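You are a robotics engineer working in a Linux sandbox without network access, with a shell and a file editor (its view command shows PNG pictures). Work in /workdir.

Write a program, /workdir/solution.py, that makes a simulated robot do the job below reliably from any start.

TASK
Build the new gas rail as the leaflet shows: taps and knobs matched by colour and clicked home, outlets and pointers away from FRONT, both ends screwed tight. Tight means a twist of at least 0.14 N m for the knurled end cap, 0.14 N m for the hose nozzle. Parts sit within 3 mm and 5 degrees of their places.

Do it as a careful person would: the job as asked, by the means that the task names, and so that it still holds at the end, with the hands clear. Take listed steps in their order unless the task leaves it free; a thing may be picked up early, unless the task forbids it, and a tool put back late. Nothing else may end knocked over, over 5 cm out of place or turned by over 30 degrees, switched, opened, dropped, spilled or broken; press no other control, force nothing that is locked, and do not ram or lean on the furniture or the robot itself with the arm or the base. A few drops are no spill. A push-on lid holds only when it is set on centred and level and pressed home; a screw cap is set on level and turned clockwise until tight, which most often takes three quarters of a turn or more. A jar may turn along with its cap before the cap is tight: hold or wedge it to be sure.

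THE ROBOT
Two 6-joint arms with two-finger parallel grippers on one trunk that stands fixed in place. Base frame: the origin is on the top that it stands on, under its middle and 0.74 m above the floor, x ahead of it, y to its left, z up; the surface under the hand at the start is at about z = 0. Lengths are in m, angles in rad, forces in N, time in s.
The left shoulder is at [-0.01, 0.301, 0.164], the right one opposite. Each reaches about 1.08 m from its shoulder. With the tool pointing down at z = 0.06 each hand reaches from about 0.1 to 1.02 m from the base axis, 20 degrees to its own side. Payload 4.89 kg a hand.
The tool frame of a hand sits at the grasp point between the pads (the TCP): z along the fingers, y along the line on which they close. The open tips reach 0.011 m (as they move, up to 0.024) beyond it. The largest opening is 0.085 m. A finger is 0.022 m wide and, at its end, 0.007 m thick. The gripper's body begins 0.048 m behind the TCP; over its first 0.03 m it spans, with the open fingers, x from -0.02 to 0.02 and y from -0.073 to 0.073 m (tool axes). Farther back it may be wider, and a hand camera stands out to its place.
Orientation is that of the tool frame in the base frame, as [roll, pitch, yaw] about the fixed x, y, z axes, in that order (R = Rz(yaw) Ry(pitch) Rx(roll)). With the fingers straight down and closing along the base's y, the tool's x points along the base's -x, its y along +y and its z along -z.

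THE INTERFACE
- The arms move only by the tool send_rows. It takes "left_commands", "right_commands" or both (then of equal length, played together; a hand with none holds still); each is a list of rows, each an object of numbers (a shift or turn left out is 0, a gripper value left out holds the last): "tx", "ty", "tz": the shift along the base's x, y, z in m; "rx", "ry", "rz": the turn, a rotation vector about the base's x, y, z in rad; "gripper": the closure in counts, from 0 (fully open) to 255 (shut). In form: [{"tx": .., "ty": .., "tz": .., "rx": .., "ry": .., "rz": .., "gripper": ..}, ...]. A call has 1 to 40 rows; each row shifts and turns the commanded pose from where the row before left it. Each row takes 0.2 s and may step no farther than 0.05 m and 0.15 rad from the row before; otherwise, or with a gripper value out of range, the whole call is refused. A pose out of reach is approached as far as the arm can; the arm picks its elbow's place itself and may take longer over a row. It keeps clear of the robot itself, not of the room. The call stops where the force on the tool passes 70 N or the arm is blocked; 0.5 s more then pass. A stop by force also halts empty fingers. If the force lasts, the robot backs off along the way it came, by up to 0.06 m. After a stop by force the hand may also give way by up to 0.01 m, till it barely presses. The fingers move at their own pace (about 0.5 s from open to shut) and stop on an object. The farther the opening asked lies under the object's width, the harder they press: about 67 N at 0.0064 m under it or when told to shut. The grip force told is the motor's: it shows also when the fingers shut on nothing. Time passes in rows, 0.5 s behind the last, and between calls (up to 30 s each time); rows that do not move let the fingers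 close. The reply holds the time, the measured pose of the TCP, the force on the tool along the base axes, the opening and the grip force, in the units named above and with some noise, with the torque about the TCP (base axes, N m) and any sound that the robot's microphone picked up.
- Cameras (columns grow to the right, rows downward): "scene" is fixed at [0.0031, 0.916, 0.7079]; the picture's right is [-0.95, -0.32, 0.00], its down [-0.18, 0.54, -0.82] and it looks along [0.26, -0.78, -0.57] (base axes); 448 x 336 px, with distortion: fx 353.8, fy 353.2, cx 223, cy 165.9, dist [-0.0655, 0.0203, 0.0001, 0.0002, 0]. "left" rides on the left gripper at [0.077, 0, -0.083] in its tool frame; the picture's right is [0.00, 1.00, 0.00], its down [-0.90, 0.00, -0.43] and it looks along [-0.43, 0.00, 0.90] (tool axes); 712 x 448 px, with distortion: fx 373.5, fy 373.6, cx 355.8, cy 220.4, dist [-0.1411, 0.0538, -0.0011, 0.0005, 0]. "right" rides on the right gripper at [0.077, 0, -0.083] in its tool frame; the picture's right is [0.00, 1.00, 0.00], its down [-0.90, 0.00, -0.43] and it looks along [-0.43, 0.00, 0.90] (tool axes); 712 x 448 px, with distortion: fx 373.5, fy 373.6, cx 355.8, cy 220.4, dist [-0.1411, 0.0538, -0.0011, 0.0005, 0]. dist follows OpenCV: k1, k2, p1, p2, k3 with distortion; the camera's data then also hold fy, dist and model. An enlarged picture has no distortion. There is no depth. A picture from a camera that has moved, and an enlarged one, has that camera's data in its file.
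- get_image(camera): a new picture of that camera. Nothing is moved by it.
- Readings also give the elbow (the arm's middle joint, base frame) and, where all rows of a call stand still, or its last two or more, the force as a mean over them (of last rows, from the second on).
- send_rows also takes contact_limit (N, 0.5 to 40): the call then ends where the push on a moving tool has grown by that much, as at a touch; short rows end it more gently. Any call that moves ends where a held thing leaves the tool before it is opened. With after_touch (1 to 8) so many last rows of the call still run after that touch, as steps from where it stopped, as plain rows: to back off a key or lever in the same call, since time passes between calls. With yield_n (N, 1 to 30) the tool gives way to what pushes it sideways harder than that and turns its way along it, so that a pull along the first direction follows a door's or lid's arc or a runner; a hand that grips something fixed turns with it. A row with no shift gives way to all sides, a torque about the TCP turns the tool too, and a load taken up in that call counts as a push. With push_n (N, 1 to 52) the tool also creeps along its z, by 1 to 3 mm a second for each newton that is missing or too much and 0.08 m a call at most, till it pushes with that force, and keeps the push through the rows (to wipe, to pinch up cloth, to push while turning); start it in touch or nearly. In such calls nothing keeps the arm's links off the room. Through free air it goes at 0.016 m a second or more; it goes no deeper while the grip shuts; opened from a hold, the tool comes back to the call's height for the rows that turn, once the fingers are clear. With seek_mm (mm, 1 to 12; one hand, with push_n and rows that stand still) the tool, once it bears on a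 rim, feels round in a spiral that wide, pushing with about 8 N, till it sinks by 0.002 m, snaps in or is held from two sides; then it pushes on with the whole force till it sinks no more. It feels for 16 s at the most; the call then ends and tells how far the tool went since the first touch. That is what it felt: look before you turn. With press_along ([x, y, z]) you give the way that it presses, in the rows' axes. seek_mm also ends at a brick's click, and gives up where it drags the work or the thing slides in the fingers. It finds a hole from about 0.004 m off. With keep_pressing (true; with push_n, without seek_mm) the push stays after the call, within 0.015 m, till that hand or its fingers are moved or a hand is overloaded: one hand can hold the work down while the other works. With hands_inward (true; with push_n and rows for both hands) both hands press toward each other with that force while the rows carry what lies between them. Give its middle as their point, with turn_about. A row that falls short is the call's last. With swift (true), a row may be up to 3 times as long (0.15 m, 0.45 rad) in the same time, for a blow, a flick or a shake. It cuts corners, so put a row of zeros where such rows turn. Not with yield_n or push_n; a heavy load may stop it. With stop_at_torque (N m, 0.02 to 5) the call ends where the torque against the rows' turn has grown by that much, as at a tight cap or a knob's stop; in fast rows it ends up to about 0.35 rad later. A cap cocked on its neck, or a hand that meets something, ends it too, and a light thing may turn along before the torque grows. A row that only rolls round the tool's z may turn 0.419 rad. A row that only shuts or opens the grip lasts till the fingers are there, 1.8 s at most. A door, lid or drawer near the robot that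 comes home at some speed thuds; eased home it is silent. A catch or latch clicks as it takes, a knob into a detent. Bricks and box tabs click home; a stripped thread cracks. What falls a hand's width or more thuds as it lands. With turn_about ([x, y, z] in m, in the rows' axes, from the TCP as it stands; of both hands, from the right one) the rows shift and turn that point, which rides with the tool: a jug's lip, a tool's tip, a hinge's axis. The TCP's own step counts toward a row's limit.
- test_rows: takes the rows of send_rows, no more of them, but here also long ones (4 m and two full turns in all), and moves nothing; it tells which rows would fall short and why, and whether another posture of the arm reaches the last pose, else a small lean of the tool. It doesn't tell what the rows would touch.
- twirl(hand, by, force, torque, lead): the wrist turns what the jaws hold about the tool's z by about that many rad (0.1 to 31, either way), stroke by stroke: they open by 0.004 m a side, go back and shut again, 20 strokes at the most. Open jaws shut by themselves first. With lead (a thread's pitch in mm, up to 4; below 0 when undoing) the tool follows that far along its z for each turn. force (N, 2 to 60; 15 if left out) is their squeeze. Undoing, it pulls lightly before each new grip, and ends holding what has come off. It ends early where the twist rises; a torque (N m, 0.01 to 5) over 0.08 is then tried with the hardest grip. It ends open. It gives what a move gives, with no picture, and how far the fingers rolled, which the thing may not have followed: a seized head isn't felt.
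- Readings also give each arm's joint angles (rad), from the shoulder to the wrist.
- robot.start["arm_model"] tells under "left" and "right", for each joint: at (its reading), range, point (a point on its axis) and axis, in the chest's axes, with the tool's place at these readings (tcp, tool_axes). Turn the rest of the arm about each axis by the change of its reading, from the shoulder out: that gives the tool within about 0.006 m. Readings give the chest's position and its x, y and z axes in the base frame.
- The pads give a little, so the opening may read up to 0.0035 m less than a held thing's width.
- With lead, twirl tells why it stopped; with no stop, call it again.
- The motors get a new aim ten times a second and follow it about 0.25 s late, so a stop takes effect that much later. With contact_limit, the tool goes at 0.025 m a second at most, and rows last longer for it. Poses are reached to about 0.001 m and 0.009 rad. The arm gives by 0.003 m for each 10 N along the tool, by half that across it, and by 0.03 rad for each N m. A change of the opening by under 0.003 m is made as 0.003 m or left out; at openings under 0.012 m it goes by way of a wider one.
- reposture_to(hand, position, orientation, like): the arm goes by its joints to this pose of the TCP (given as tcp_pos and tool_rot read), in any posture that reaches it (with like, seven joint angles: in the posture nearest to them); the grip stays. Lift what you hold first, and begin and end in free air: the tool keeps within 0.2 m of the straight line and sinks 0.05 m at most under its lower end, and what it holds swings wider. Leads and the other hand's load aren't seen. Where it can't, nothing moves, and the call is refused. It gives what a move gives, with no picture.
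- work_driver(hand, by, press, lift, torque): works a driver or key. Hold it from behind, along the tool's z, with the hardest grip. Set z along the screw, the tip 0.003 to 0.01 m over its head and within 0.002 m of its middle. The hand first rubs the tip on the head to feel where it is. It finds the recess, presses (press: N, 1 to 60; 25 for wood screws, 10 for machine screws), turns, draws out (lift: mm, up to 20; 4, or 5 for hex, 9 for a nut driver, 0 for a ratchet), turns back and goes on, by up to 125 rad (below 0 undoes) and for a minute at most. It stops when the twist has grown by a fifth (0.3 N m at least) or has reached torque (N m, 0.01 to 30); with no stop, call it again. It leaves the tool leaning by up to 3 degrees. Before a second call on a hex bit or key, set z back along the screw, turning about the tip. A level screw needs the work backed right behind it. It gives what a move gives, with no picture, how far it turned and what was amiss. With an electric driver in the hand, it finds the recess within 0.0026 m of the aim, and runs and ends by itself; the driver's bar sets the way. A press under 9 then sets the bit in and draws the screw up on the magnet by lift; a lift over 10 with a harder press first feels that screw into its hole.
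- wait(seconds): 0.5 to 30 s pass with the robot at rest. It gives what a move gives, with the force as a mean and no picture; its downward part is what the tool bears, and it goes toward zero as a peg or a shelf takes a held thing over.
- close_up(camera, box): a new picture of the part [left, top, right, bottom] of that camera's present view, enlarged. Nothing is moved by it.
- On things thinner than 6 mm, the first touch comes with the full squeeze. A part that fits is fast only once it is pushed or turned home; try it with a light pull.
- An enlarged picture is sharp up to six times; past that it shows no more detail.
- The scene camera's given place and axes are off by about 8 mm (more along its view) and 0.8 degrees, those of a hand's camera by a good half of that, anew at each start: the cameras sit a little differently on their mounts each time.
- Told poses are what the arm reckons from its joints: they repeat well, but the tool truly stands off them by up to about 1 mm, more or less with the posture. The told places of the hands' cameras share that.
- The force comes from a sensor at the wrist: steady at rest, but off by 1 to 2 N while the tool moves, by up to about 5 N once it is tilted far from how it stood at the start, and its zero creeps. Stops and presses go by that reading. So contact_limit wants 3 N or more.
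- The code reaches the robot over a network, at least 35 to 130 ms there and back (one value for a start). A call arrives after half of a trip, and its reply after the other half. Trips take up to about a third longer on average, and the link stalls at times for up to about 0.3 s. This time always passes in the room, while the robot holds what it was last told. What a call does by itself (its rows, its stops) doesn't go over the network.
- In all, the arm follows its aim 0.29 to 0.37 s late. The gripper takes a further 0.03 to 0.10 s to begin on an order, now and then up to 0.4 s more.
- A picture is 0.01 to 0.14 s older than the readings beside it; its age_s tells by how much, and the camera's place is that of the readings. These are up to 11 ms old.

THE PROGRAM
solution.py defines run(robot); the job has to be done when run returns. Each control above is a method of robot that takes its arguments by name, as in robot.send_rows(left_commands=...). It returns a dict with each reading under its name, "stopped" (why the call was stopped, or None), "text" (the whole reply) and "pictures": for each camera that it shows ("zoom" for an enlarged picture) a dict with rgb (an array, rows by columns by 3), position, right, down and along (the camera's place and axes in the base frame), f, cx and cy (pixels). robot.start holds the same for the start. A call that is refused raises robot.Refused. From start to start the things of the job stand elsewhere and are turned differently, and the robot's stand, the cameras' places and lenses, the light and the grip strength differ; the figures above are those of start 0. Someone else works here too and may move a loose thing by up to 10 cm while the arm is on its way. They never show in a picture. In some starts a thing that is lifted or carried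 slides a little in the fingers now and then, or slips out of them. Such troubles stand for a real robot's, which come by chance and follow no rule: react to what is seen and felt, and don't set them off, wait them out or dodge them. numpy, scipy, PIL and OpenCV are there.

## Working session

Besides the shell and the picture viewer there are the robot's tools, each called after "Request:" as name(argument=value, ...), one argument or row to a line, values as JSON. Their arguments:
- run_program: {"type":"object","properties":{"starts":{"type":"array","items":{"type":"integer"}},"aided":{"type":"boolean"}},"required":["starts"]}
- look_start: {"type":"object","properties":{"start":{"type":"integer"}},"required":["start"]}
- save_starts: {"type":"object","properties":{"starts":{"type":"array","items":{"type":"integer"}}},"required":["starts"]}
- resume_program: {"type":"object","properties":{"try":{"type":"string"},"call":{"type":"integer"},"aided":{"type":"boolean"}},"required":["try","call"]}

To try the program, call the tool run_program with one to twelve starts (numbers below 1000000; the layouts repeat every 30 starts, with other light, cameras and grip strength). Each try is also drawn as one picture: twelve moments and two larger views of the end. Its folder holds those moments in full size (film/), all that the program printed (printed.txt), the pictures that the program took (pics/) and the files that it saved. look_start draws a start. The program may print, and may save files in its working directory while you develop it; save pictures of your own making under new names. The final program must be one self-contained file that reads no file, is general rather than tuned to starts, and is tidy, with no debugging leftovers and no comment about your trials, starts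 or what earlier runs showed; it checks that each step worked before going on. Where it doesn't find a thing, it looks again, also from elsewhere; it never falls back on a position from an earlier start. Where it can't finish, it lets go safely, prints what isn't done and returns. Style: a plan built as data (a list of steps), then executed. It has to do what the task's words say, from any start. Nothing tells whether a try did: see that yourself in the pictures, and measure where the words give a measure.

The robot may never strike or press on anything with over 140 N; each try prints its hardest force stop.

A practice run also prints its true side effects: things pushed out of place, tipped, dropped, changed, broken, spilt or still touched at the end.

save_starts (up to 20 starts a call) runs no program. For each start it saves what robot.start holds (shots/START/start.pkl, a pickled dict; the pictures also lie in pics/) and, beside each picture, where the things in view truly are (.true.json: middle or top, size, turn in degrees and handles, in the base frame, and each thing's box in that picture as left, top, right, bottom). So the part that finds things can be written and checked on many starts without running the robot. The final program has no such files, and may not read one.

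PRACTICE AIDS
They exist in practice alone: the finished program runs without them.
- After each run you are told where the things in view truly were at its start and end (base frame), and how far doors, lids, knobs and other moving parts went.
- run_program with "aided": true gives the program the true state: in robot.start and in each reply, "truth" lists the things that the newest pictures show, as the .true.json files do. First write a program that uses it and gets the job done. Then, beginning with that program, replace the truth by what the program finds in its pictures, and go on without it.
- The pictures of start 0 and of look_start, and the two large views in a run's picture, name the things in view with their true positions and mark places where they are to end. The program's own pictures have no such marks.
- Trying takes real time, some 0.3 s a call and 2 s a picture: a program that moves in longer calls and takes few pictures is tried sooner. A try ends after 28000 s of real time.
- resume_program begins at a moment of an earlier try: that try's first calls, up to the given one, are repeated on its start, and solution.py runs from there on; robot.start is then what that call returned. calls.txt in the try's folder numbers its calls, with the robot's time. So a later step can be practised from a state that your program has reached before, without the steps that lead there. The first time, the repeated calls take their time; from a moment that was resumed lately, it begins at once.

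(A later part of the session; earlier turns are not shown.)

```bash
cd /workdir; cat src/p4*.py src/p5*.py
```

```text
# ---------------------------------------------------------------- arms

OPEN = 0.0852
RELEASE_GAP = 0.012
GIVE = np.array([0.15, 0.15, 0.3]) * MM    # how far the arm gives for each newton
STILL = np.zeros((1, 6))


class Setback(Exception):
    """Something did not go as planned; the step may be tried again."""


def step_between(before, after):
    return np.r_[after[:3, 3] - before[:3, 3], turn_between(before, after)]


def divided(step, longest=0.045, widest=0.14):
    count = int(max(norm(step[:3]) / longest, norm(step[3:]) / widest)) + 1
    return np.tile(step / count, (count, 1))


class Arm:
    """One arm with its gripper and camera."""

    def __init__(self, robot, side):
        self.robot, self.side, self.reading = robot, side, robot.start
        model = robot.start['arm_model'][side]
        chest = frame(robot.start['chest position'], np.transpose(robot.start['chest axes']))
        axes, pivots, self.zero, self.limits = (np.array(model[key])[norm(model['axis'], axis=1) > 0.5]
                                                for key in ('axis', 'point', 'at', 'range'))
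        self.axes, self.pivots = unit(axes @ chest[:3, :3].T), apply(chest, pivots)
        self.tool = chest @ frame(model['tcp'], Rotation.from_matrix(np.transpose(model['tool_axes'])).as_matrix())
        self.base = self.pivots[0] * [1, 1, 0]
        self.camera = Camera()
        self.eye = inv(self.pose) @ View(robot.start['pictures'][side], self.camera).told
        self.load = None    # the held thing, in the tool's frame
        self.span = 0       # its width between the pads
        self.clicked = False

    def read(self, name):
        return np.array(self.reading[f'{self.side}_{name}'], float)

    @property
    def pose(self):
        return frame(self.read('tcp_pos'), Rotation.from_euler('xyz', self.read('tool_rot')).as_matrix())

    @property
    def opening(self):
        return float(self.read('gripper_width'))

    @property
    def gripping(self):
        return self.read('finger_force') > 5

    @property
    def force(self):
        return self.read('ft_force')

    @property
    def roll(self):
        return self.read('joint angles')[-1]

    def links(self, joints):
        """For a stack of joint angles, how each link has moved from the model's posture."""
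        moves = [np.eye(4)]
        for pivot, axis, change in zip(self.pivots, self.axes, (joints - self.zero).T):
            rotation = turn(np.outer(change, axis))
            moves.append(moves[-1] @ frame(pivot - rotation @ pivot, rotation))
        return np.stack(moves[1:], 1)

    def joint_places(self, links):
        return np.einsum('njab,jb->nja', links[..., :3, :3], self.pivots) + links[..., :3, 3]

    def solve(self, poses):
        """Joint angles for a stack of tool poses, and how far each posture keeps from the joints' ends."""
        def bearing(pose):
            wrist = pose[..., :3, 3] - 0.24 * pose[..., :3, 2] - self.base
            return np.arctan2(wrist[..., 1], wrist[..., 0])

        joints = np.tile(self.zero, (len(poses), 1))
        joints[:, 0] += (bearing(poses) - bearing(self.tool)) * self.axes[0, 2]
        for _ in range(14):
            links = self.links(joints)
            tools = links[:, -1] @ self.tool
            axes = np.einsum('njab,jb->nja', links[..., :3, :3], self.axes)
            error = np.c_[poses[:, :3, 3] - tools[:, :3, 3], 0.3 * (poses[:, :3, 2] - tools[:, :3, 2])]
            slopes = np.dstack([np.cross(axes, tools[:, None, :3, 3] - self.joint_places(links)),
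                                0.3 * np.cross(axes, tools[:, None, :3, 2])])[:, :5]
            change = np.linalg.solve(slopes @ slopes.swapaxes(1, 2) + 1e-4 * np.eye(5), slopes @ error[..., None])[..., 0]
            joints[:, :5] += change / np.maximum(1, abs(change).max(1, keepdims=True) / 0.4)
        now, wanted = tools[:, :3, 0], poses[:, :3, 0]
        roll = joints[:, 5] + np.arctan2((np.cross(now, wanted) * axes[:, 5]).sum(1), (now * wanted).sum(1))
        joints[:, 5] = (roll + np.pi) % (2 * np.pi) - np.pi
        leeway = np.c_[joints - self.limits[:, 0], self.limits[:, 1] - joints, joints[:, 2] - 0.2, np.sin(joints[:, 4]) - 0.1]
        return joints, np.where(norm(error, axis=1) < 2 * MM, leeway.min(1), -1)

    def balls(self, joints, opening, load=None):
        """Centres and radii of balls round the hand, what it holds, the wrist and the forearm."""
        links, hand = self.links(joints), hand_balls(opening)
        if load:
            hand = np.vstack([hand, np.pad(apply(load.pose, load.kind.shape.points[::7]), ((0, 0), (0, 1)))])
        elbow, forearm, wrist = self.joint_places(links).swapaxes(0, 1)[2:5]
        arm = np.stack([wrist, forearm, 0.7 * forearm + 0.3 * elbow], 1)
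        return np.hstack([apply(links[:, -1] @ self.tool, hand[:, :3]), arm]), np.r_[hand[:, 3], 0.065, 0.065, 0.055]

    def rows(self, steps):
        return {f'{self.side}_commands': [dict(zip(('tx', 'ty', 'tz', 'rx', 'ry', 'rz'), map(float, step))) for step in steps]}

    def allows(self, poses):
        """Whether the robot finds the way through these poses clear of itself."""
        steps = [step_between(*pair) for pair in zip([self.pose, *poses], poses)]
        return 'short' not in self.robot.test_rows(**self.rows(steps))['text']

    def send(self, steps, opening=None, **limits):
        """Runs the steps; returns why they were stopped, if they were."""
        for first in range(0, len(steps), 40):
            rows = self.rows(steps[first:first + 40])
            if opening is not None and not self.load:
                rows[f'{self.side}_commands'][0]['gripper'] = round(255 * (1 - float(np.clip(opening / OPEN, 0, 1))))
            self.reading = self.robot.send_rows(**rows, **limits)
            self.clicked |= 'snap' in str(self.reading.get('heard'))
            if self.load and self.opening < self.span - 0.005:
                name, self.load = self.load.kind.name, None
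                raise Setback(f'the {name} slipped out of the fingers')
            if self.reading['stopped']:
                return self.reading['stopped']
        return None

    def follow(self, *legs, opening=None):
        """Moves through free air along legs of poses, with a pause after each leg."""
        steps, here = [], self.pose
        for leg in legs:
            for pose in leg:
                steps.append(divided(step_between(here, pose)))
                here = pose
            steps.append(STILL)
        stop = self.send(np.vstack(steps), opening)
        if stop or norm(step_between(self.pose, here) / np.repeat([0.005, 0.04], 3)) > 1:
            raise Setback(f'the {self.side} hand did not get to its place ({stop})')

    def move(self, pose, opening=None):
        self.follow([pose], opening=opening)

    def home_in(self, pose):
        """Goes to a pose, and makes up for the joints' sticking."""
        for _ in range(3):
            self.move(pose)
            if norm(self.pose[:2, 3] - pose[:2, 3]) < 0.4 * MM:
                return

    def rise(self, by):
        self.move(shifted(self.pose, by * Z))

    def lower(self, by, pace=0.002):
        """Goes down until it touches something; returns how far it went."""
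        start = self.pose[2, 3]
        self.send(divided(np.r_[-by * Z, 0, 0, 0], pace), contact_limit=6)
        return start - self.pose[2, 3]

    def give_way(self, idle, push=0):
        """Moves so that the tool bears no side force and presses down with about so many newtons."""
        self.send([np.r_[(self.force - idle - push * Z) * GIVE, 0, 0, 0]])

    def press(self):
        """Presses straight down, harder and harder, until there is a click or the grip gives; says whether it clicked."""
        idle, start = self.force, self.pose[2, 3]
        for _ in range(20):
            push = self.force[2] - idle[2]
            if self.clicked or push > 60 or self.pose[2, 3] < start - 0.009:
                break
            self.give_way(idle, push + 6)
        for _ in range(2):
            self.give_way(idle)
        return self.clicked

    def grip(self, opening):
        self.send(STILL, opening)

    def let_go(self):
        self.load = None
        self.grip(self.opening + RELEASE_GAP)

    def nearest(self, poses):
        """The one of these tool poses that takes the least turning."""
        return min(poses, key=lambda pose: norm(turn_between(self.pose, pose)))

    def overhead(self, position, heading=0):
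        """The tool's pose that makes its camera look straight down from a position."""
        rotation = turn(heading * DEG * Z) @ DOWN @ align(self.eye[:3, 2], Z)
        return frame(position - rotation @ self.eye[:3, 3], rotation)

    def picture(self, point=None, half=0.04):
        """A view by the hand's camera, enlarged round a point if one is given."""
        if point is None:
            return View(self.robot.get_image(camera=self.side)['pictures'][self.side], self.camera)
        plain, seen = self.robot.start['pictures'][self.side], apply(inv(self.pose @ self.eye @ self.camera.mount), point)
        pixel = cv2.projectPoints(seen[None], np.zeros(3), np.zeros(3), lens_matrix(plain), np.array(plain['dist']))[0].ravel()
        whole = np.array(plain['rgb'].shape[1::-1])
        size = whole * np.clip(2 * half * plain['f'] / seen[2] / whole[1], 1 / 6, 1)
        corner = np.clip(pixel - size / 2, 0, whole - size)
        box = [int(edge) for edge in np.r_[corner, corner + size]]
        return View(self.robot.close_up(camera=self.side, box=box)['pictures']['zoom'], self.camera)


# ---------------------------------------------------------------- grips

LOOK_FROM = 0.09    # the height above a grip from which the hand looks at it
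STEEPEST = 66 * DEG    # the most that the hand leans
FAN = dome((90, 24), (60, 12), (30, 8), (0, 1))


class Obstacles:
    """Convex solids, each taken to reach down to the table: what clears them can also be lifted straight off."""

    def __init__(self, solids, heading):
        self.fan = np.float32(FAN @ heading.T)
        self.extents = np.float32([(solid @ self.fan.T).max(0) for solid in solids])

    def room(self, centres, radii, margin):
        """For each set of balls: below 0 if it comes within the margin, 1 if it has ample room at its sides."""
        ample = np.float32(0.0003 + 0.008 * norm(FAN[:, :2], axis=1))
        reach = np.float32(centres) @ self.fan.T - np.float32(radii + margin)[:, None]
        result, nearest = np.ones(len(centres)), reach.min(0)
        for extent in self.extents:
            near = ((nearest - extent) / ample).max(1) < 1
            if near.any():
                result = np.minimum(result, ((reach[:, near] - extent) / ample).max(2).min(1))
        return result


@dataclass(eq=False)
class Grip:
    """A way to take a thing."""
    arm: Arm
    tool: np.ndarray
    load: Thing    # the thing in the tool's frame
    width: float
    opening: float
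    cost: float
    stopover: np.ndarray = None    # poses at which the thing is to be set down, if it can't go straight to its seat


def slant(hold):
    """The angle between a held part's axis and the fingers."""
    return np.arccos(np.clip(-hold[..., 2, 2], -1, 1))


def closings(thing, handle):
    """The directions, about level, along which the fingers can close on a handle."""
    axis = thing.pose[:3, 2]
    if handle.closing != 'round':
        directions = [axis if handle.closing == 'ends' else thing.pose[:3, 1]]
    elif abs(axis[2]) > 0.98:
        directions = (thing.pose @ spins(24)[:12])[:, :3, 1]
    else:
        directions = [unit(np.cross(Z, axis))]
    return [side * direction for direction in directions for side in (1, -1) if abs(direction[2]) < 0.6]


def holds(thing, handle):
    """Ways to close the fingers on a handle: their costs, the tool's poses and the thing's poses in the tool."""
    poses, directions, tip = [thing.pose], closings(thing, handle), finger_reach(handle.width)
    if not directions:
        return []
    if thing.kind is SWITCH:
        poses.append(thing.pose @ frame(2 * SWITCH.shape.middle, turn(np.pi * Y)))
    poses, closing, lean, offset, depth = map(np.array, zip(*product(
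        poses, directions, range(-60, 61, 10), (-8, -4, 0, 4, 8), np.arange(1, 18, 1.5))))
    down = unit(np.cross(np.cross(Z, closing), closing))
    rotation = turn(closing * (lean * DEG)[:, None]) @ np.dstack([np.cross(closing, down), closing, down])
    tools = frame(apply(poses, handle.patch).mean(1), rotation)
    tools = tools @ frame(np.outer(offset * MM, X) + np.outer(depth * MM - tip, Z))
    held = inv(tools) @ poses
    x, _, z = np.moveaxis(apply(held, handle.patch), -1, 0)
    covered = (ramp(abs(x), 0.0115, 0.009) * ramp(z, tip, tip - MM)).mean(1)
    pad = np.array(list(product((-0.011, 0.011), [0], (tip, tip - 0.03))))
    above = apply(inv(held), pad)[..., 2].min(1) > handle.patch[:, 2].min() - 0.2 * MM
    outermost = handle.closing == 'ends' or handle.width > np.ptp(thing.kind.body[:, 1]) - 0.002
    camera_low = 0.2 * (lean < -15) + 0.8 * (held[:, 0, 2] < -0.25)
    cost = 2.5 * (1 - covered) + (offset / 12) ** 2 + (lean / 70) ** 2 + (slant(held) / (55 * DEG)) ** 2 + camera_low
    good = (covered > 0.4) & (above | (outermost & (slant(held) > STEEPEST)))
    return [(cost[i] + handle.cost, tools[i], held[i], handle.width) for i in np.flatnonzero(good)]


def strain(arm, tools, opening, obstacles):
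    """The cost of each of these tool poses for the arm; infinite where it can't go there from above."""
    (joints, leeway), (_, leeway_above) = arm.solve(tools), arm.solve(shifted(tools, LOOK_FROM * Z))
    leeway = np.minimum(leeway, leeway_above)
    room = obstacles.room(*arm.balls(joints, opening), 2.5 * MM)
    crowding = ramp(norm(tools[:, :2, 3] - arm.base[:2] * [1, -1], axis=1), 0.25, 0.1)    # near the other arm's foot
    cost = 1 - room + 0.5 * ramp(leeway, 0.5, 0.1) + 0.04 * abs(joints[:, 5] - arm.roll) + 2 * crowding
    return np.where((room > 0) & (leeway > 0.1), cost, np.inf)


def handy(goals, load):
    """The tool's poses that bring a load to these goals with the fingers neither too flat nor one under the other."""
    tools = goals @ inv(load.pose)
    return tools[(tools[:, 2, 2] < -np.cos(STEEPEST)) & (abs(tools[:, 2, 1]) < 0.15)]


def grips(arms, thing, obstacles, preferred):
    """Grips that clear the obstacles, roughly best first, one for each arm, handle and direction."""
    ways = sorted((way for handle in thing.kind.handles for way in holds(thing, handle)), key=itemgetter(0))
    given = set()
    for first in range(0, len(ways), 300):
        batch, found = ways[first:first + 300], []
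        for width, arm, (gap, risk) in product({way[3] for way in batch}, arms, ((0.016, 0), (0.008, 0.4))):
            costs, tools, held, _ = map(np.array, zip(*(way for way in batch if way[3] == width)))
            costs += strain(arm, tools, width + gap, obstacles) + risk + 0.5 * (arm is not preferred)
            found += [Grip(arm, tools[i], Thing(thing.kind, held[i]), width, width + gap, costs[i])
                      for i in np.flatnonzero(costs < np.inf)]
        for grip in sorted(found, key=lambda grip: grip.cost):
            direction = grip.arm.side, grip.width, *grip.tool[:3, :3].round(2).flat, *grip.load.pose[:3, 2].round(2)
            if direction not in given:
                given.add(direction)
                yield grip
```

```bash
cd /workdir; head -c 29000 src/p6*.py
```

```text
# ---------------------------------------------------------------- the job

SEARCH_SPOTS = [(0.43, 0.03), (0.43, -0.12), (0.43, 0.18), (0.33, 0.03), (0.52, 0.03)]    # in the base frame
SURVEY_SPOTS = dict(right=[(0.05, -0.22), (-0.08, -0.2)], left=[(0.05, 0.1), (0.05, 0.37)])    # on the board
LOOKOUTS = np.array(list(product((0.08, -0.07), (-0.33, -0.2, -0.07, 0.1, 0.25, 0.37))))    # on the board
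SIDE_VIEWS = [(0, 0.14), (0, -0.14), (-0.13, 0), (0, 0), (0.07, 0.1), (0.07, -0.1)]    # from a part, by preference
TIGHT = 0.18    # N m, with a margin over the 0.14 that is asked


class Job:
    """The robot at the bench, and what it knows of the work."""

    def __init__(self, robot):
        self.arms = {side: Arm(robot, side) for side in ('left', 'right')}
        self.arm = None      # the arm at work; the other one is parked
        self.rail = self.board = None
        self.loose = []      # the parts that have been seen lying about
        self.filled = []     # the seats that have their part
        self.fastened = set()
        self.stands = {}     # where in the rack each tap was seen standing
        self.seat = None     # the seat that is being filled
        self.retrying = False
        self.taken = None    # the grip by which the held part was taken
        self.mishap = np.zeros(2)    # where on the board the hand was at the last setback

    # ------------------------------------------------------------ moving about

    def built(self, but=None):
        return [(seat.kind.shape, seat.pose(self.rail)) for seat in self.filled if seat is not but]

    def obstacles(self, but=None):
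        posts = [arm.base + lathe((78, 0), (78, 235)) for arm in self.arms.values()] + [lathe((65, 0), (65, 900))]
        if self.board is None:
            return Obstacles(posts + [block((-900, -900, 0), (900, 900, 150))], np.eye(3))
        things = [(BOARD, self.board), (RAIL, self.rail), *self.built(but)]
        things += [(thing.kind.shape, thing.pose) for thing in self.loose if thing is not but]
        solids = [apply(pose, solid) for shape, pose in things for solid in shape.solids]
        return Obstacles(posts + solids + [apply(self.board, solid) for solid in SURROUNDINGS], self.board[:3, :3])

    def route(self, goal, opening):
        """The lowest clear way to a pose: straight up, across, and straight down. None if there is none."""
        arm, obstacles = self.arm, self.obstacles()
        for height in np.arange(0.06, 0.45, 0.02):
            ends = np.array([shifted(pose, max(0, height - pose[2, 3]) * Z) for pose in (arm.pose, goal)])
            joints, leeway = arm.solve(ends)
            length = max(norm(ends[1, :3, 3] - ends[0, :3, 3]) / 0.04, abs(joints[1] - joints[0]).max() / 0.11)
            path = np.linspace(*joints, 3 * min(int(length) + 1, 34) + 1)
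            if leeway.min() > 0 and obstacles.room(*arm.balls(path, opening, arm.load), 0.012).min() > 0:
                return [ends[0], *(arm.links(path[3:-1:3])[:, -1] @ arm.tool if len(path) > 4 else []), ends[1], goal]
        return None

    def travel(self, goal, opening=None, then=()):
        """Goes to a pose if there is a way there, and on to the poses that are to follow; says whether it did."""
        arm = self.arm
        poses = self.route(goal, max(arm.opening, opening or 0))
        if poses is None or not arm.allows([*poses, *then]):
            return False
        if poses[0][2, 3] > arm.pose[2, 3] + 0.002:
            arm.move(poses[0])
        arm.follow(poses[1:-1], poses[-1:], opening=opening)
        return True

    def go_above(self, tools, height, opening=None, but=None):
        """Goes to a height over the best of these tool poses; returns that pose."""
        costs = strain(self.arm, tools, opening or self.arm.opening + RELEASE_GAP, self.obstacles(but))
        for i in np.argsort(costs)[:12]:
            if costs[i] < np.inf and self.travel(shifted(tools[i], height * Z), opening, [tools[i]]):
                return tools[i]
        raise Setback(f'the {self.arm.side} hand has no clear way')

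    def park(self, arm):
        place = frame(arm.base * [1, 0.7, 0] + [0.24, 0, 0.62], DOWN)
        if norm(arm.pose[:3, 3] - place[:3, 3]) > 0.02:
            self.arm = arm
            if not self.travel(place, OPEN):
                raise Setback(f'the {arm.side} arm cannot be parked')

    def use(self, arm):
        for other in self.arms.values():
            if other is not arm:
                self.park(other)
        self.arm = arm
        return arm

    # ------------------------------------------------------------ looking

    def look(self, point=None, half=0.04, behind=()):
        """A view that leaves out what lies behind the fingers and behind some other things."""
        arm = self.arm
        return arm.picture(point, half).hide([(hand_shape(arm.opening), arm.pose), *behind])

    def look_at_rail(self):
        arm = self.arm
        return self.look(behind=[(arm.load.kind.shape, arm.pose @ arm.load.pose)] if arm.load else [])

    def screens(self, point=None):
        """The parts of the rail that may hide the bench, or a point, from a camera above."""
        return self.built() + ([(MANIFOLD, self.rail)] if point is None or point[2] < 0.06 else [])

    def known(self):
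        return [(thing.kind.shape, thing.pose) for thing in self.loose if thing.score > SURE]

    def find_rail(self):
        for x, y in SEARCH_SPOTS:
            if self.travel(self.arm.overhead(np.array([x, y, 0.47])), None if self.arm.load else OPEN):
                view = self.look_at_rail()
                merit, pose = search_rail(view)
                if merit > 0.4:
                    self.rail = pose
                    return view
        raise Setback('the rail is not to be seen')

    def set_up(self, side):
        """Finds the rail and the board, and calibrates this hand's camera on them."""
        arm = self.use(self.arms[side])
        views = [self.find_rail()]
        self.board = self.rail
        for heading, y in ((70, 0.06), (0, 0), (-70, -0.06)):
            if self.travel(self.rail @ frame([0, y, 0.22], turn(heading * DEG * Z) @ DOWN)):
                views.append(self.look_at_rail())
        self.rail, misfit = calibrate(views, self.rail, arm.picture(), arm.pose)
        if len(views) < 4 or misfit > 1:
            arm.camera.mount = frame()
            raise Setback(f'the {side} camera could not be calibrated')
        view = views[0].hide([(RAIL, self.rail)])
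        self.board = refine([view], BOARD, slide(view, BOARD, self.rail, 20, 2.5)[1], [9, 9, .1, .1, .1, 2], (5, 4, 3, 2, 2))
        balance_colours(view, self.board)

    def check_rail(self):
        """Measures the loose rail anew, with the parts on it, from where the hand is; returns the fit's score."""
        shape = assembly([(RAIL, frame()), *((seat.kind.shape, seat.pose(frame())) for seat in self.filled)])
        merit, pose = fit_rail(self.look_at_rail(), shape, self.rail, 1.5, (3, 2, 1.5, 1, 0.7, 0.5))
        if merit > 0.3:
            self.rail = pose
        return merit

    def hover(self, seat, tools, height, opening=None):
        """Goes over a seat, wherever the rail may have got to; the tool's poses are given in the seat's frame."""
        self.go_above(seat.pose(self.rail) @ tools, height, opening, but=seat)
        if self.check_rail() < 0.5:
            self.find_rail()
            self.go_above(seat.pose(self.rail) @ tools, height, opening, but=seat)
            self.check_rail()

    def terrain(self, points):
        """The height of the surface under each point."""
        heights = np.zeros(len(points))
        for pose, solid in ((self.board, BOARD.solids[0]), (self.board, BOARD.solids[1]), (self.rail, RAIL.solids[0])):
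            heights[(abs(apply(inv(pose), points) - solid.mean(0)) < np.ptp(solid, axis=0) / 2)[:, :2].all(1)] = solid[:, 2].max()
        return heights

    def on_bench(self, view, pixel):
        """The point at which a part seen at this pixel would lie; None if it is off the bench or seen too flat."""
        point = view.ground(pixel, 0.022)
        x, y, _ = apply(inv(self.board), point)
        steep = angle(view.pose[:3, 3] - point, Z) < 35 * DEG
        return point if x < 0.185 and -0.41 < y < 0.475 and point[0] > 0.02 and steep and view.shows(point) else None

    def note(self, thing):
        """Enters a part in the list of loose ones, unless it is doubtful or better known already."""
        if thing is None or thing.score < SEEN:
            return
        twins = [other for other in self.loose if norm(other.middle - thing.middle) < 0.02]
        if all(other.score < thing.score for other in twins):
            self.loose = [other for other in self.loose if other not in twins] + [thing]
        if thing.kind.family == 'tap' and thing.upright and thing.score > SURE and not self.seat:
            self.stands[thing.kind] = thing.pose

    def identify(self, point, kinds):
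        """The part of one of these kinds, lying in a common way, that a close look shows at a point."""
        view = self.look(point, 0.05, self.screens(point))
        return recognise(view, [(kind, up) for kind in kinds for up in kind.rests], point, self.terrain)

    def study(self, point, kind):
        """The part of this kind, lying in any way, that looks from three sides show at a point."""
        views = []
        for offset in SIDE_VIEWS:
            tool = self.arm.overhead(point + np.r_[offset, 0.26])
            if len(views) < 3 and strain(self.arm, tool[None], OPEN, self.obstacles())[0] < np.inf and self.travel(tool, OPEN):
                views.append(self.look(point, 0.06, self.built() + self.known()))
        if len(views) < 2:
            return None
        point = locate(views, kind.shape.surface, point)
        return triangulate([view.hide(self.screens(point)) for view in views], kind, point, self.terrain)

    def scan(self, spot):
        """Looks down from over a spot of the board and brings the list of loose parts up to date; returns the view."""
        arms = sorted(self.arms.values(), key=lambda arm: arm is not self.arm)
        if not any(self.travel(self.use(arm).overhead(apply(self.board, np.r_[spot, 0.42])), OPEN) for arm in arms):
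            return None
        view = self.look(behind=self.screens())
        found = blobs(view)

        def at(thing, pixel):
            return norm(view.pixels(thing.middle) - pixel) < 25 * view.scale(thing.middle)

        self.loose = [thing for thing in self.loose
                      if not view.shows(thing.middle) or any(at(thing, pixel) for pixel, _ in found)]
        for pixel, shares in found:
            point, kinds = self.on_bench(view, pixel), suspects(shares)
            if point is not None and kinds and not any(at(thing, pixel) and thing.score > SURE for thing in self.loose):
                self.note(self.identify(point, kinds))
        return view

    def survey(self, side):
        self.use(self.arms[side])
        for spot in SURVEY_SPOTS[side]:
            self.scan(spot)

    def find(self, kind):
        """The likeliest loose part of this kind; if none is known, looks round, nearest to the last mishap first."""
        def best(least):
            things = [thing for thing in self.loose if thing.kind is kind and thing.score > least]
            return max(things, key=attrgetter('score'), default=None)

        for spot in sorted(LOOKOUTS, key=lambda spot: norm(spot - self.mishap)):
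            if best(LIKELY):
                break
            for thing in self.loose:
                if thing.kind.family == kind.family:    # it may have been taken for one of another colour
                    thing.score = min(thing.score, SURE)
            view = self.scan(spot)
            pixels = peaks(view, view.colour(kind.shape.surface) * view.hide(self.known()).free, 0.08) if view else []
            points = [self.on_bench(view, pixel) for pixel in pixels]
            for point in [point for point in points if point is not None][:2]:
                if not best(LIKELY):
                    self.note(self.study(point, kind))
        if not best(SEEN):
            raise Setback(f'no {kind.name} is to be seen')
        return best(SEEN)

    def look_again(self, thing):
        """The part as it lies now. One look is enough unless it is hard to make out or has given trouble."""
        kind, point = thing.kind, thing.middle
        self.loose.remove(thing)
        if thing.studied:
            merit, pose = polish([self.look(point, 0.05, self.screens(point))], kind.shape, [thing.pose], [2, 2, .5, 2, 2, 6])
            seen, enough = Thing(kind, pose, merit, studied=True), merit > max(LIKELY, 0.6 * thing.score)
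        else:
            seen = self.identify(point, [other for other in KINDS if other.family == kind.family])
            enough = seen and seen.score > SURE and not self.retrying
        if not enough:
            studied = self.study(point, kind)
            seen = studied if studied and studied.score > LIKELY else seen
        self.note(seen)
        if seen not in self.loose or seen.kind is not kind:
            raise Setback(f'the {kind.name} is not where it was seen')
        return seen

    def check_load(self):
        """Measures how the part lies in the fingers."""
        arm, load = self.arm, self.arm.load
        view = self.look(apply(arm.pose, load.middle), 0.042)
        merit, pose = fit_held(view, load.kind.shape, arm.pose @ load.pose, arm.pose[:3, :3])
        if merit < LIKELY:
            raise Setback(f'the {load.kind.name} is not seen in the fingers')
        load.pose = inv(arm.pose) @ pose

    # ------------------------------------------------------------ taking and putting

    def stopovers(self, thing):
        """Sets of poses at which a part may be set down to be taken anew: standing, nearly so, or lying handily."""
        kind, others = thing.kind, [other.middle for other in self.loose if other is not thing]
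        spots = [self.board @ frame([-0.1, y, 0.012]) for y in (0, 0.06, -0.06, 0.12, -0.12)]
        spot = max(spots, key=lambda spot: min([0.1] + [norm(spot[:3, 3] - other) for other in others]))

        def laid(headings, tilt):
            poses = (headings[:, None] @ frame(rotation=turn(tilt * Y)) @ spins(24)).reshape(-1, 4, 4)
            return spot @ shifted(poses, -np.outer(apply(poses, kind.shape.points)[..., 2].min(1), Z))

        if kind.family != 'tap':
            yield spot @ spins(24)
            yield laid(spins(12), kind.steady)
        elif kind in self.stands:
            yield self.stands[kind] @ spins(24)
        yield laid(spins(4)[1::2], np.pi / 2)

    def choose(self, thing, seat):
        """The best grip by which the part can get to its seat, or else to a better place."""
        obstacles = self.obstacles(but=thing)
        direct = [seat.pose(self.rail) @ seat.spins] if thing.kind.round or thing.upright else []
        options = grips(self.arms.values(), thing, obstacles, self.arm)
        for goals in [*direct, *self.stopovers(thing)]:
            (options, untried), refusals = tee(options), 0
            for grip in untried:
                ends = handy(goals, grip.load)
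                if len(ends) and strain(grip.arm, ends, grip.width + RELEASE_GAP, obstacles).min() < np.inf:
                    self.use(grip.arm)
                    poses = self.route(shifted(grip.tool, LOOK_FROM * Z), grip.opening)
                    if poses and grip.arm.allows([*poses, grip.tool]):
                        grip.stopover = None if direct and goals is direct[0] else goals
                        return grip
                    refusals += 1
                    if refusals > 40:
                        break
        raise Setback(f'there is no way to take the {thing.kind.name}')

    def take(self, seat):
        """Picks up a part for this seat."""
        thing = self.find(seat.kind)
        grip = self.choose(thing, seat)
        for _ in range(4):
            self.travel(shifted(grip.tool, LOOK_FROM * Z), grip.opening)
            thing = self.look_again(thing)
            grip = self.choose(thing, seat)
            if norm(grip.arm.pose[:2, 3] - grip.tool[:2, 3]) < 0.025:
                break
        arm = grip.arm
        if not self.travel(shifted(grip.tool, 0.035 * Z), grip.opening):
            raise Setback(f'there is no way to the {thing.kind.name}')
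        self.loose.remove(thing)
        self.descend(grip.tool)
        arm.grip(0)
        if abs(arm.opening - grip.width) > 0.003:
            raise Setback(f'the fingers did not close on the {thing.kind.name}')
        miss = (grip.tool[:3, 3] - arm.pose[:3, 3]) @ arm.pose[:3, :3] * [1, 0, 1]
        arm.load, arm.span, self.taken = Thing(thing.kind, shifted(grip.load.pose, miss)), arm.opening, grip

    def descend(self, tool):
        """Lowers the open hand to a pose below it."""
        arm, idle = self.arm, self.arm.force
        for _ in range(3):
            arm.lower(arm.pose[2, 3] - tool[2, 3], 0.005)
            if arm.pose[2, 3] < tool[2, 3] + 0.0015:
                return
            if norm(arm.force - idle) > 3:
                break
        raise Setback('the fingers met something on their way down')

    def sink(self, goals, depth, proud=0):
        """Lines the held part up by sight and lowers it to the nearest goal; says whether it went in."""
        arm = self.arm
        self.check_load()
        tool = arm.nearest(goals @ inv(arm.load.pose))

        def left_to_go():
            return arm.pose[2, 3] - tool[2, 3] - proud

        arm.move(shifted(tool, (depth + 0.009) * Z))
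        arm.home_in(shifted(tool, (depth + 0.004) * Z))
        idle, arm.clicked = arm.force, False
        arm.lower(left_to_go() + 0.003)
        if left_to_go() > 0.003:
            arm.send(np.repeat(STILL, 3, 0), push_n=8, seek_mm=4, press_along=[0, 0, -1])
        for _ in range(3):
            arm.give_way(idle, 1)
            if left_to_go() > 0.0025:
                arm.lower(left_to_go())
        if left_to_go() + proud < depth - 0.0065:
            return True
        arm.rise(depth + 0.02 - left_to_go())
        return False

    def set_down(self, goals):
        arm = self.arm
        for _ in range(3):
            self.go_above(handy(goals, arm.load), 0.032)
            if self.sink(goals, 0.012):
                self.loose.append(Thing(arm.load.kind, arm.pose @ arm.load.pose, SURE))
                arm.let_go()
                return
        raise Setback(f'the {arm.load.kind.name} cannot be set down')

    def insert(self, seat):
        arm, kind = self.arm, seat.kind
        depth = kind.entry - kind.home
        for _ in range(3):
            self.hover(seat, seat.spins @ inv(arm.load.pose), depth + 0.02)
            if self.sink(seat.pose(self.rail) @ seat.spins, depth, kind.proud):
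                arm.load = None
                self.filled.append(seat)
                return
        raise Setback(f'the {kind.name} does not go onto its seat')

    def put_on(self, seat):
        """Brings a part to its seat, by way of other places if it has to be turned upright first."""
        self.seat, self.retrying = seat, self.seat is seat
        if self.retrying and seat not in self.filled and not self.arm.load and self.examine(seat)[0] > SURE:
            self.filled.append(seat)    # it fell onto its seat
        for _ in range(5):
            if seat in self.filled:
                return
            if not self.arm.load:
                self.take(seat)
            if self.taken.stopover is None:
                self.insert(seat)
            else:
                self.set_down(self.taken.stopover)
        raise Setback(f'the {seat.kind.name} cannot be turned upright')

    # ------------------------------------------------------------ fastening

    def examine(self, seat):
        """Lets go and looks at a seat from above; returns a score, and the pose of its part in the seat's frame."""
        arm, kind, handle = self.arm, seat.kind, seat.kind.handles[0]
        if arm.gripping:
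            arm.let_go()
        self.hover(seat, handle.top_grips, 0.06, handle.width + RELEASE_GAP)
        home = seat.pose(self.rail)
        view = self.look(apply(home, kind.shape.middle), 0.042)
        guesses = [shifted(home, z * MM * Z) for z in (0, 2.5, 5, 10)]
        merit, pose = polish([view], kind.shape, guesses, [0.5, 0.5, 3, 2, 2, 6])
        return merit, inv(home) @ pose

    def measure(self, seat):
        """The pose, in the seat's frame, of the part that has been put there."""
        merit, pose = self.examine(seat)
        if merit < SEEN:
            self.filled.remove(seat)
            self.fastened.discard(seat)
            raise Setback(f'the {seat.kind.name} is not on its seat')
        return pose

    def regrip(self, seat, handle):
        """Puts the open fingers round a seated part, from straight above."""
        proud = np.clip(self.measure(seat)[2, 3], 0, seat.kind.proud)
        tool = self.arm.nearest(shifted(seat.pose(self.rail), proud * Z) @ handle.top_grips)
        self.arm.move(shifted(tool, 0.03 * Z))
        self.descend(tool)
        self.arm.home_in(tool)

    def click(self, seat):
        """Presses a seated part home; if it slides in the fingers, they take it again above its shoulder."""
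        arm, handles = self.arm, seat.kind.handles
        if seat in self.fastened:
            return
        for handle in handles[0], min(handles, key=lambda handle: handle.width):
            if not arm.gripping or angle(arm.pose[:3, 2], -Z) > 15 * DEG:
                self.regrip(seat, handle)
                arm.grip(0)
            if arm.press():
                self.fastened.add(seat)
                return
            arm.let_go()
        raise Setback(f'the {seat.kind.name} does not click home')

    def screw(self, seat):
        """Turns a seated part clockwise, stroke by stroke, until it resists; then tightens it with the hardest grip."""
        arm, handle = self.arm, seat.kind.handles[0]
        if seat in self.fastened:
            return
        self.regrip(seat, handle)
        lowest = (seat.pose(self.rail) @ handle.top_grips)[0, 2, 3] - 0.001
        sense = np.sign(arm.axes[-1, 2])

        def twist(by, pace, sink=0, **limits):
            steps = divided(np.r_[0, 0, 0, -by * arm.pose[:3, 2]], widest=pace)
            return arm.send(np.vstack([np.r_[-sink * Z, 0, 0, 0], steps]), **limits)

        def wind_back():
            arm.grip(handle.width + 0.009)
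            twist(2.8 - sense * arm.roll, 0.41)

        for stroke in range(7):
            wind_back()
            arm.grip(handle.width - 0.002)
            resists = twist(-5.6, 0.41, np.clip(arm.pose[2, 3] - lowest, 0, 0.0012), stop_at_torque=0.1)
            if resists or stroke > 2:
                if sense * arm.roll < -1.5:
                    wind_back()
                arm.grip(0)
                twist(-1.2, 0.1, stop_at_torque=1.35 * TIGHT)
                if abs(arm.read('ft_torque')[2]) > TIGHT:
                    self.fastened.add(seat)
                    return
        raise Setback(f'the {seat.kind.name} does not get tight')

    def inspect(self, seat):
        """Checks by sight that a part is home and straight; a switch's play on the spindle blurs its height."""
        kind, pose = seat.kind, self.measure(seat)
        error = angle(pose[:3, 2], Z) if kind.round else norm(turn_between(frame(), pose))
        if error > 5 * DEG or abs(pose[2, 3]) > (0.005 if kind is SWITCH else 0.003):
            self.fastened.discard(seat)
            raise Setback(f'the {kind.name} is not home and straight')

    # ------------------------------------------------------------ setbacks

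    def let_go_safely(self):
        """Puts a held part back where it came from, and opens the hand."""
        arm = self.arm
        if arm.load:
            self.go_above(self.taken.tool[None], 0.02)
            idle = arm.force
            arm.lower(0.023)
            arm.give_way(idle)
        if arm.gripping:
            arm.let_go()

    def recover(self):
        self.let_go_safely()
        if self.board is not None:
            self.mishap = apply(inv(self.board), self.arm.pose[:3, 3])[:2]
            self.scan(np.clip(self.mishap + [0.05, 0], LOOKOUTS.min(0), LOOKOUTS.max(0)))

    def stand_clear(self, _=None):
        self.let_go_safely()
        for arm in self.arms.values():
            self.park(arm)
```

```bash
cd /workdir; tail -c +29001 src/p6*.py; cat src/p7*.py
```

```text
# ---------------------------------------------------------------- the plan

@dataclass
class Step:
    title: str
    subject: object
    actions: tuple


SCREWED = Job.put_on, Job.screw, Job.inspect
CLICKED = Job.put_on, Job.click, Job.inspect
PLAN = [
    *(Step(f'look over the bench with the {side} hand', side, (Job.set_up, Job.survey)) for side in ('right', 'left')),
    Step('screw on the hose nozzle', Seat(NOZZLE, STUD_Y['nozzle']), SCREWED),
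    Step('screw on the end cap', Seat(CAP, STUD_Y['cap']), SCREWED),
    *(Step(f'click in the {colour} tap', Seat(TAPS[colour], y), CLICKED) for colour, y in SOCKET_Y.items()),
    *(Step(f'set a switch on the {colour} tap', Seat(SWITCH, y), (Job.put_on, Job.inspect)) for colour, y in SOCKET_Y.items()),
    *(Step(f'click on the {colour} knob', Seat(KNOBS[colour], y), CLICKED) for colour, y in SOCKET_Y.items()),
]
ATTEMPTS = 7


def attempt(robot, job, actions, *subject):
    """Does the actions in turn; says whether they all went through."""
    try:
        for action in actions:
            action(job, *subject)
    except (Setback, robot.Refused) as setback:
        print(f'Setback: {setback}')
        return False
    return True


def carry_out(robot, job, step):
    for _ in range(ATTEMPTS):
        if attempt(robot, job, step.actions, step.subject):
            return True
        attempt(robot, job, [Job.recover])
    return False


def run(robot):
    job, left_to_do = Job(robot), list(PLAN)
    while left_to_do and carry_out(robot, job, left_to_do[0]):
        left_to_do.pop(0)
    attempt(robot, job, [Job.stand_clear])
    print('Not done: ' + '; '.join(step.title for step in left_to_do) if left_to_do else 'The gas rail is built.')
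```

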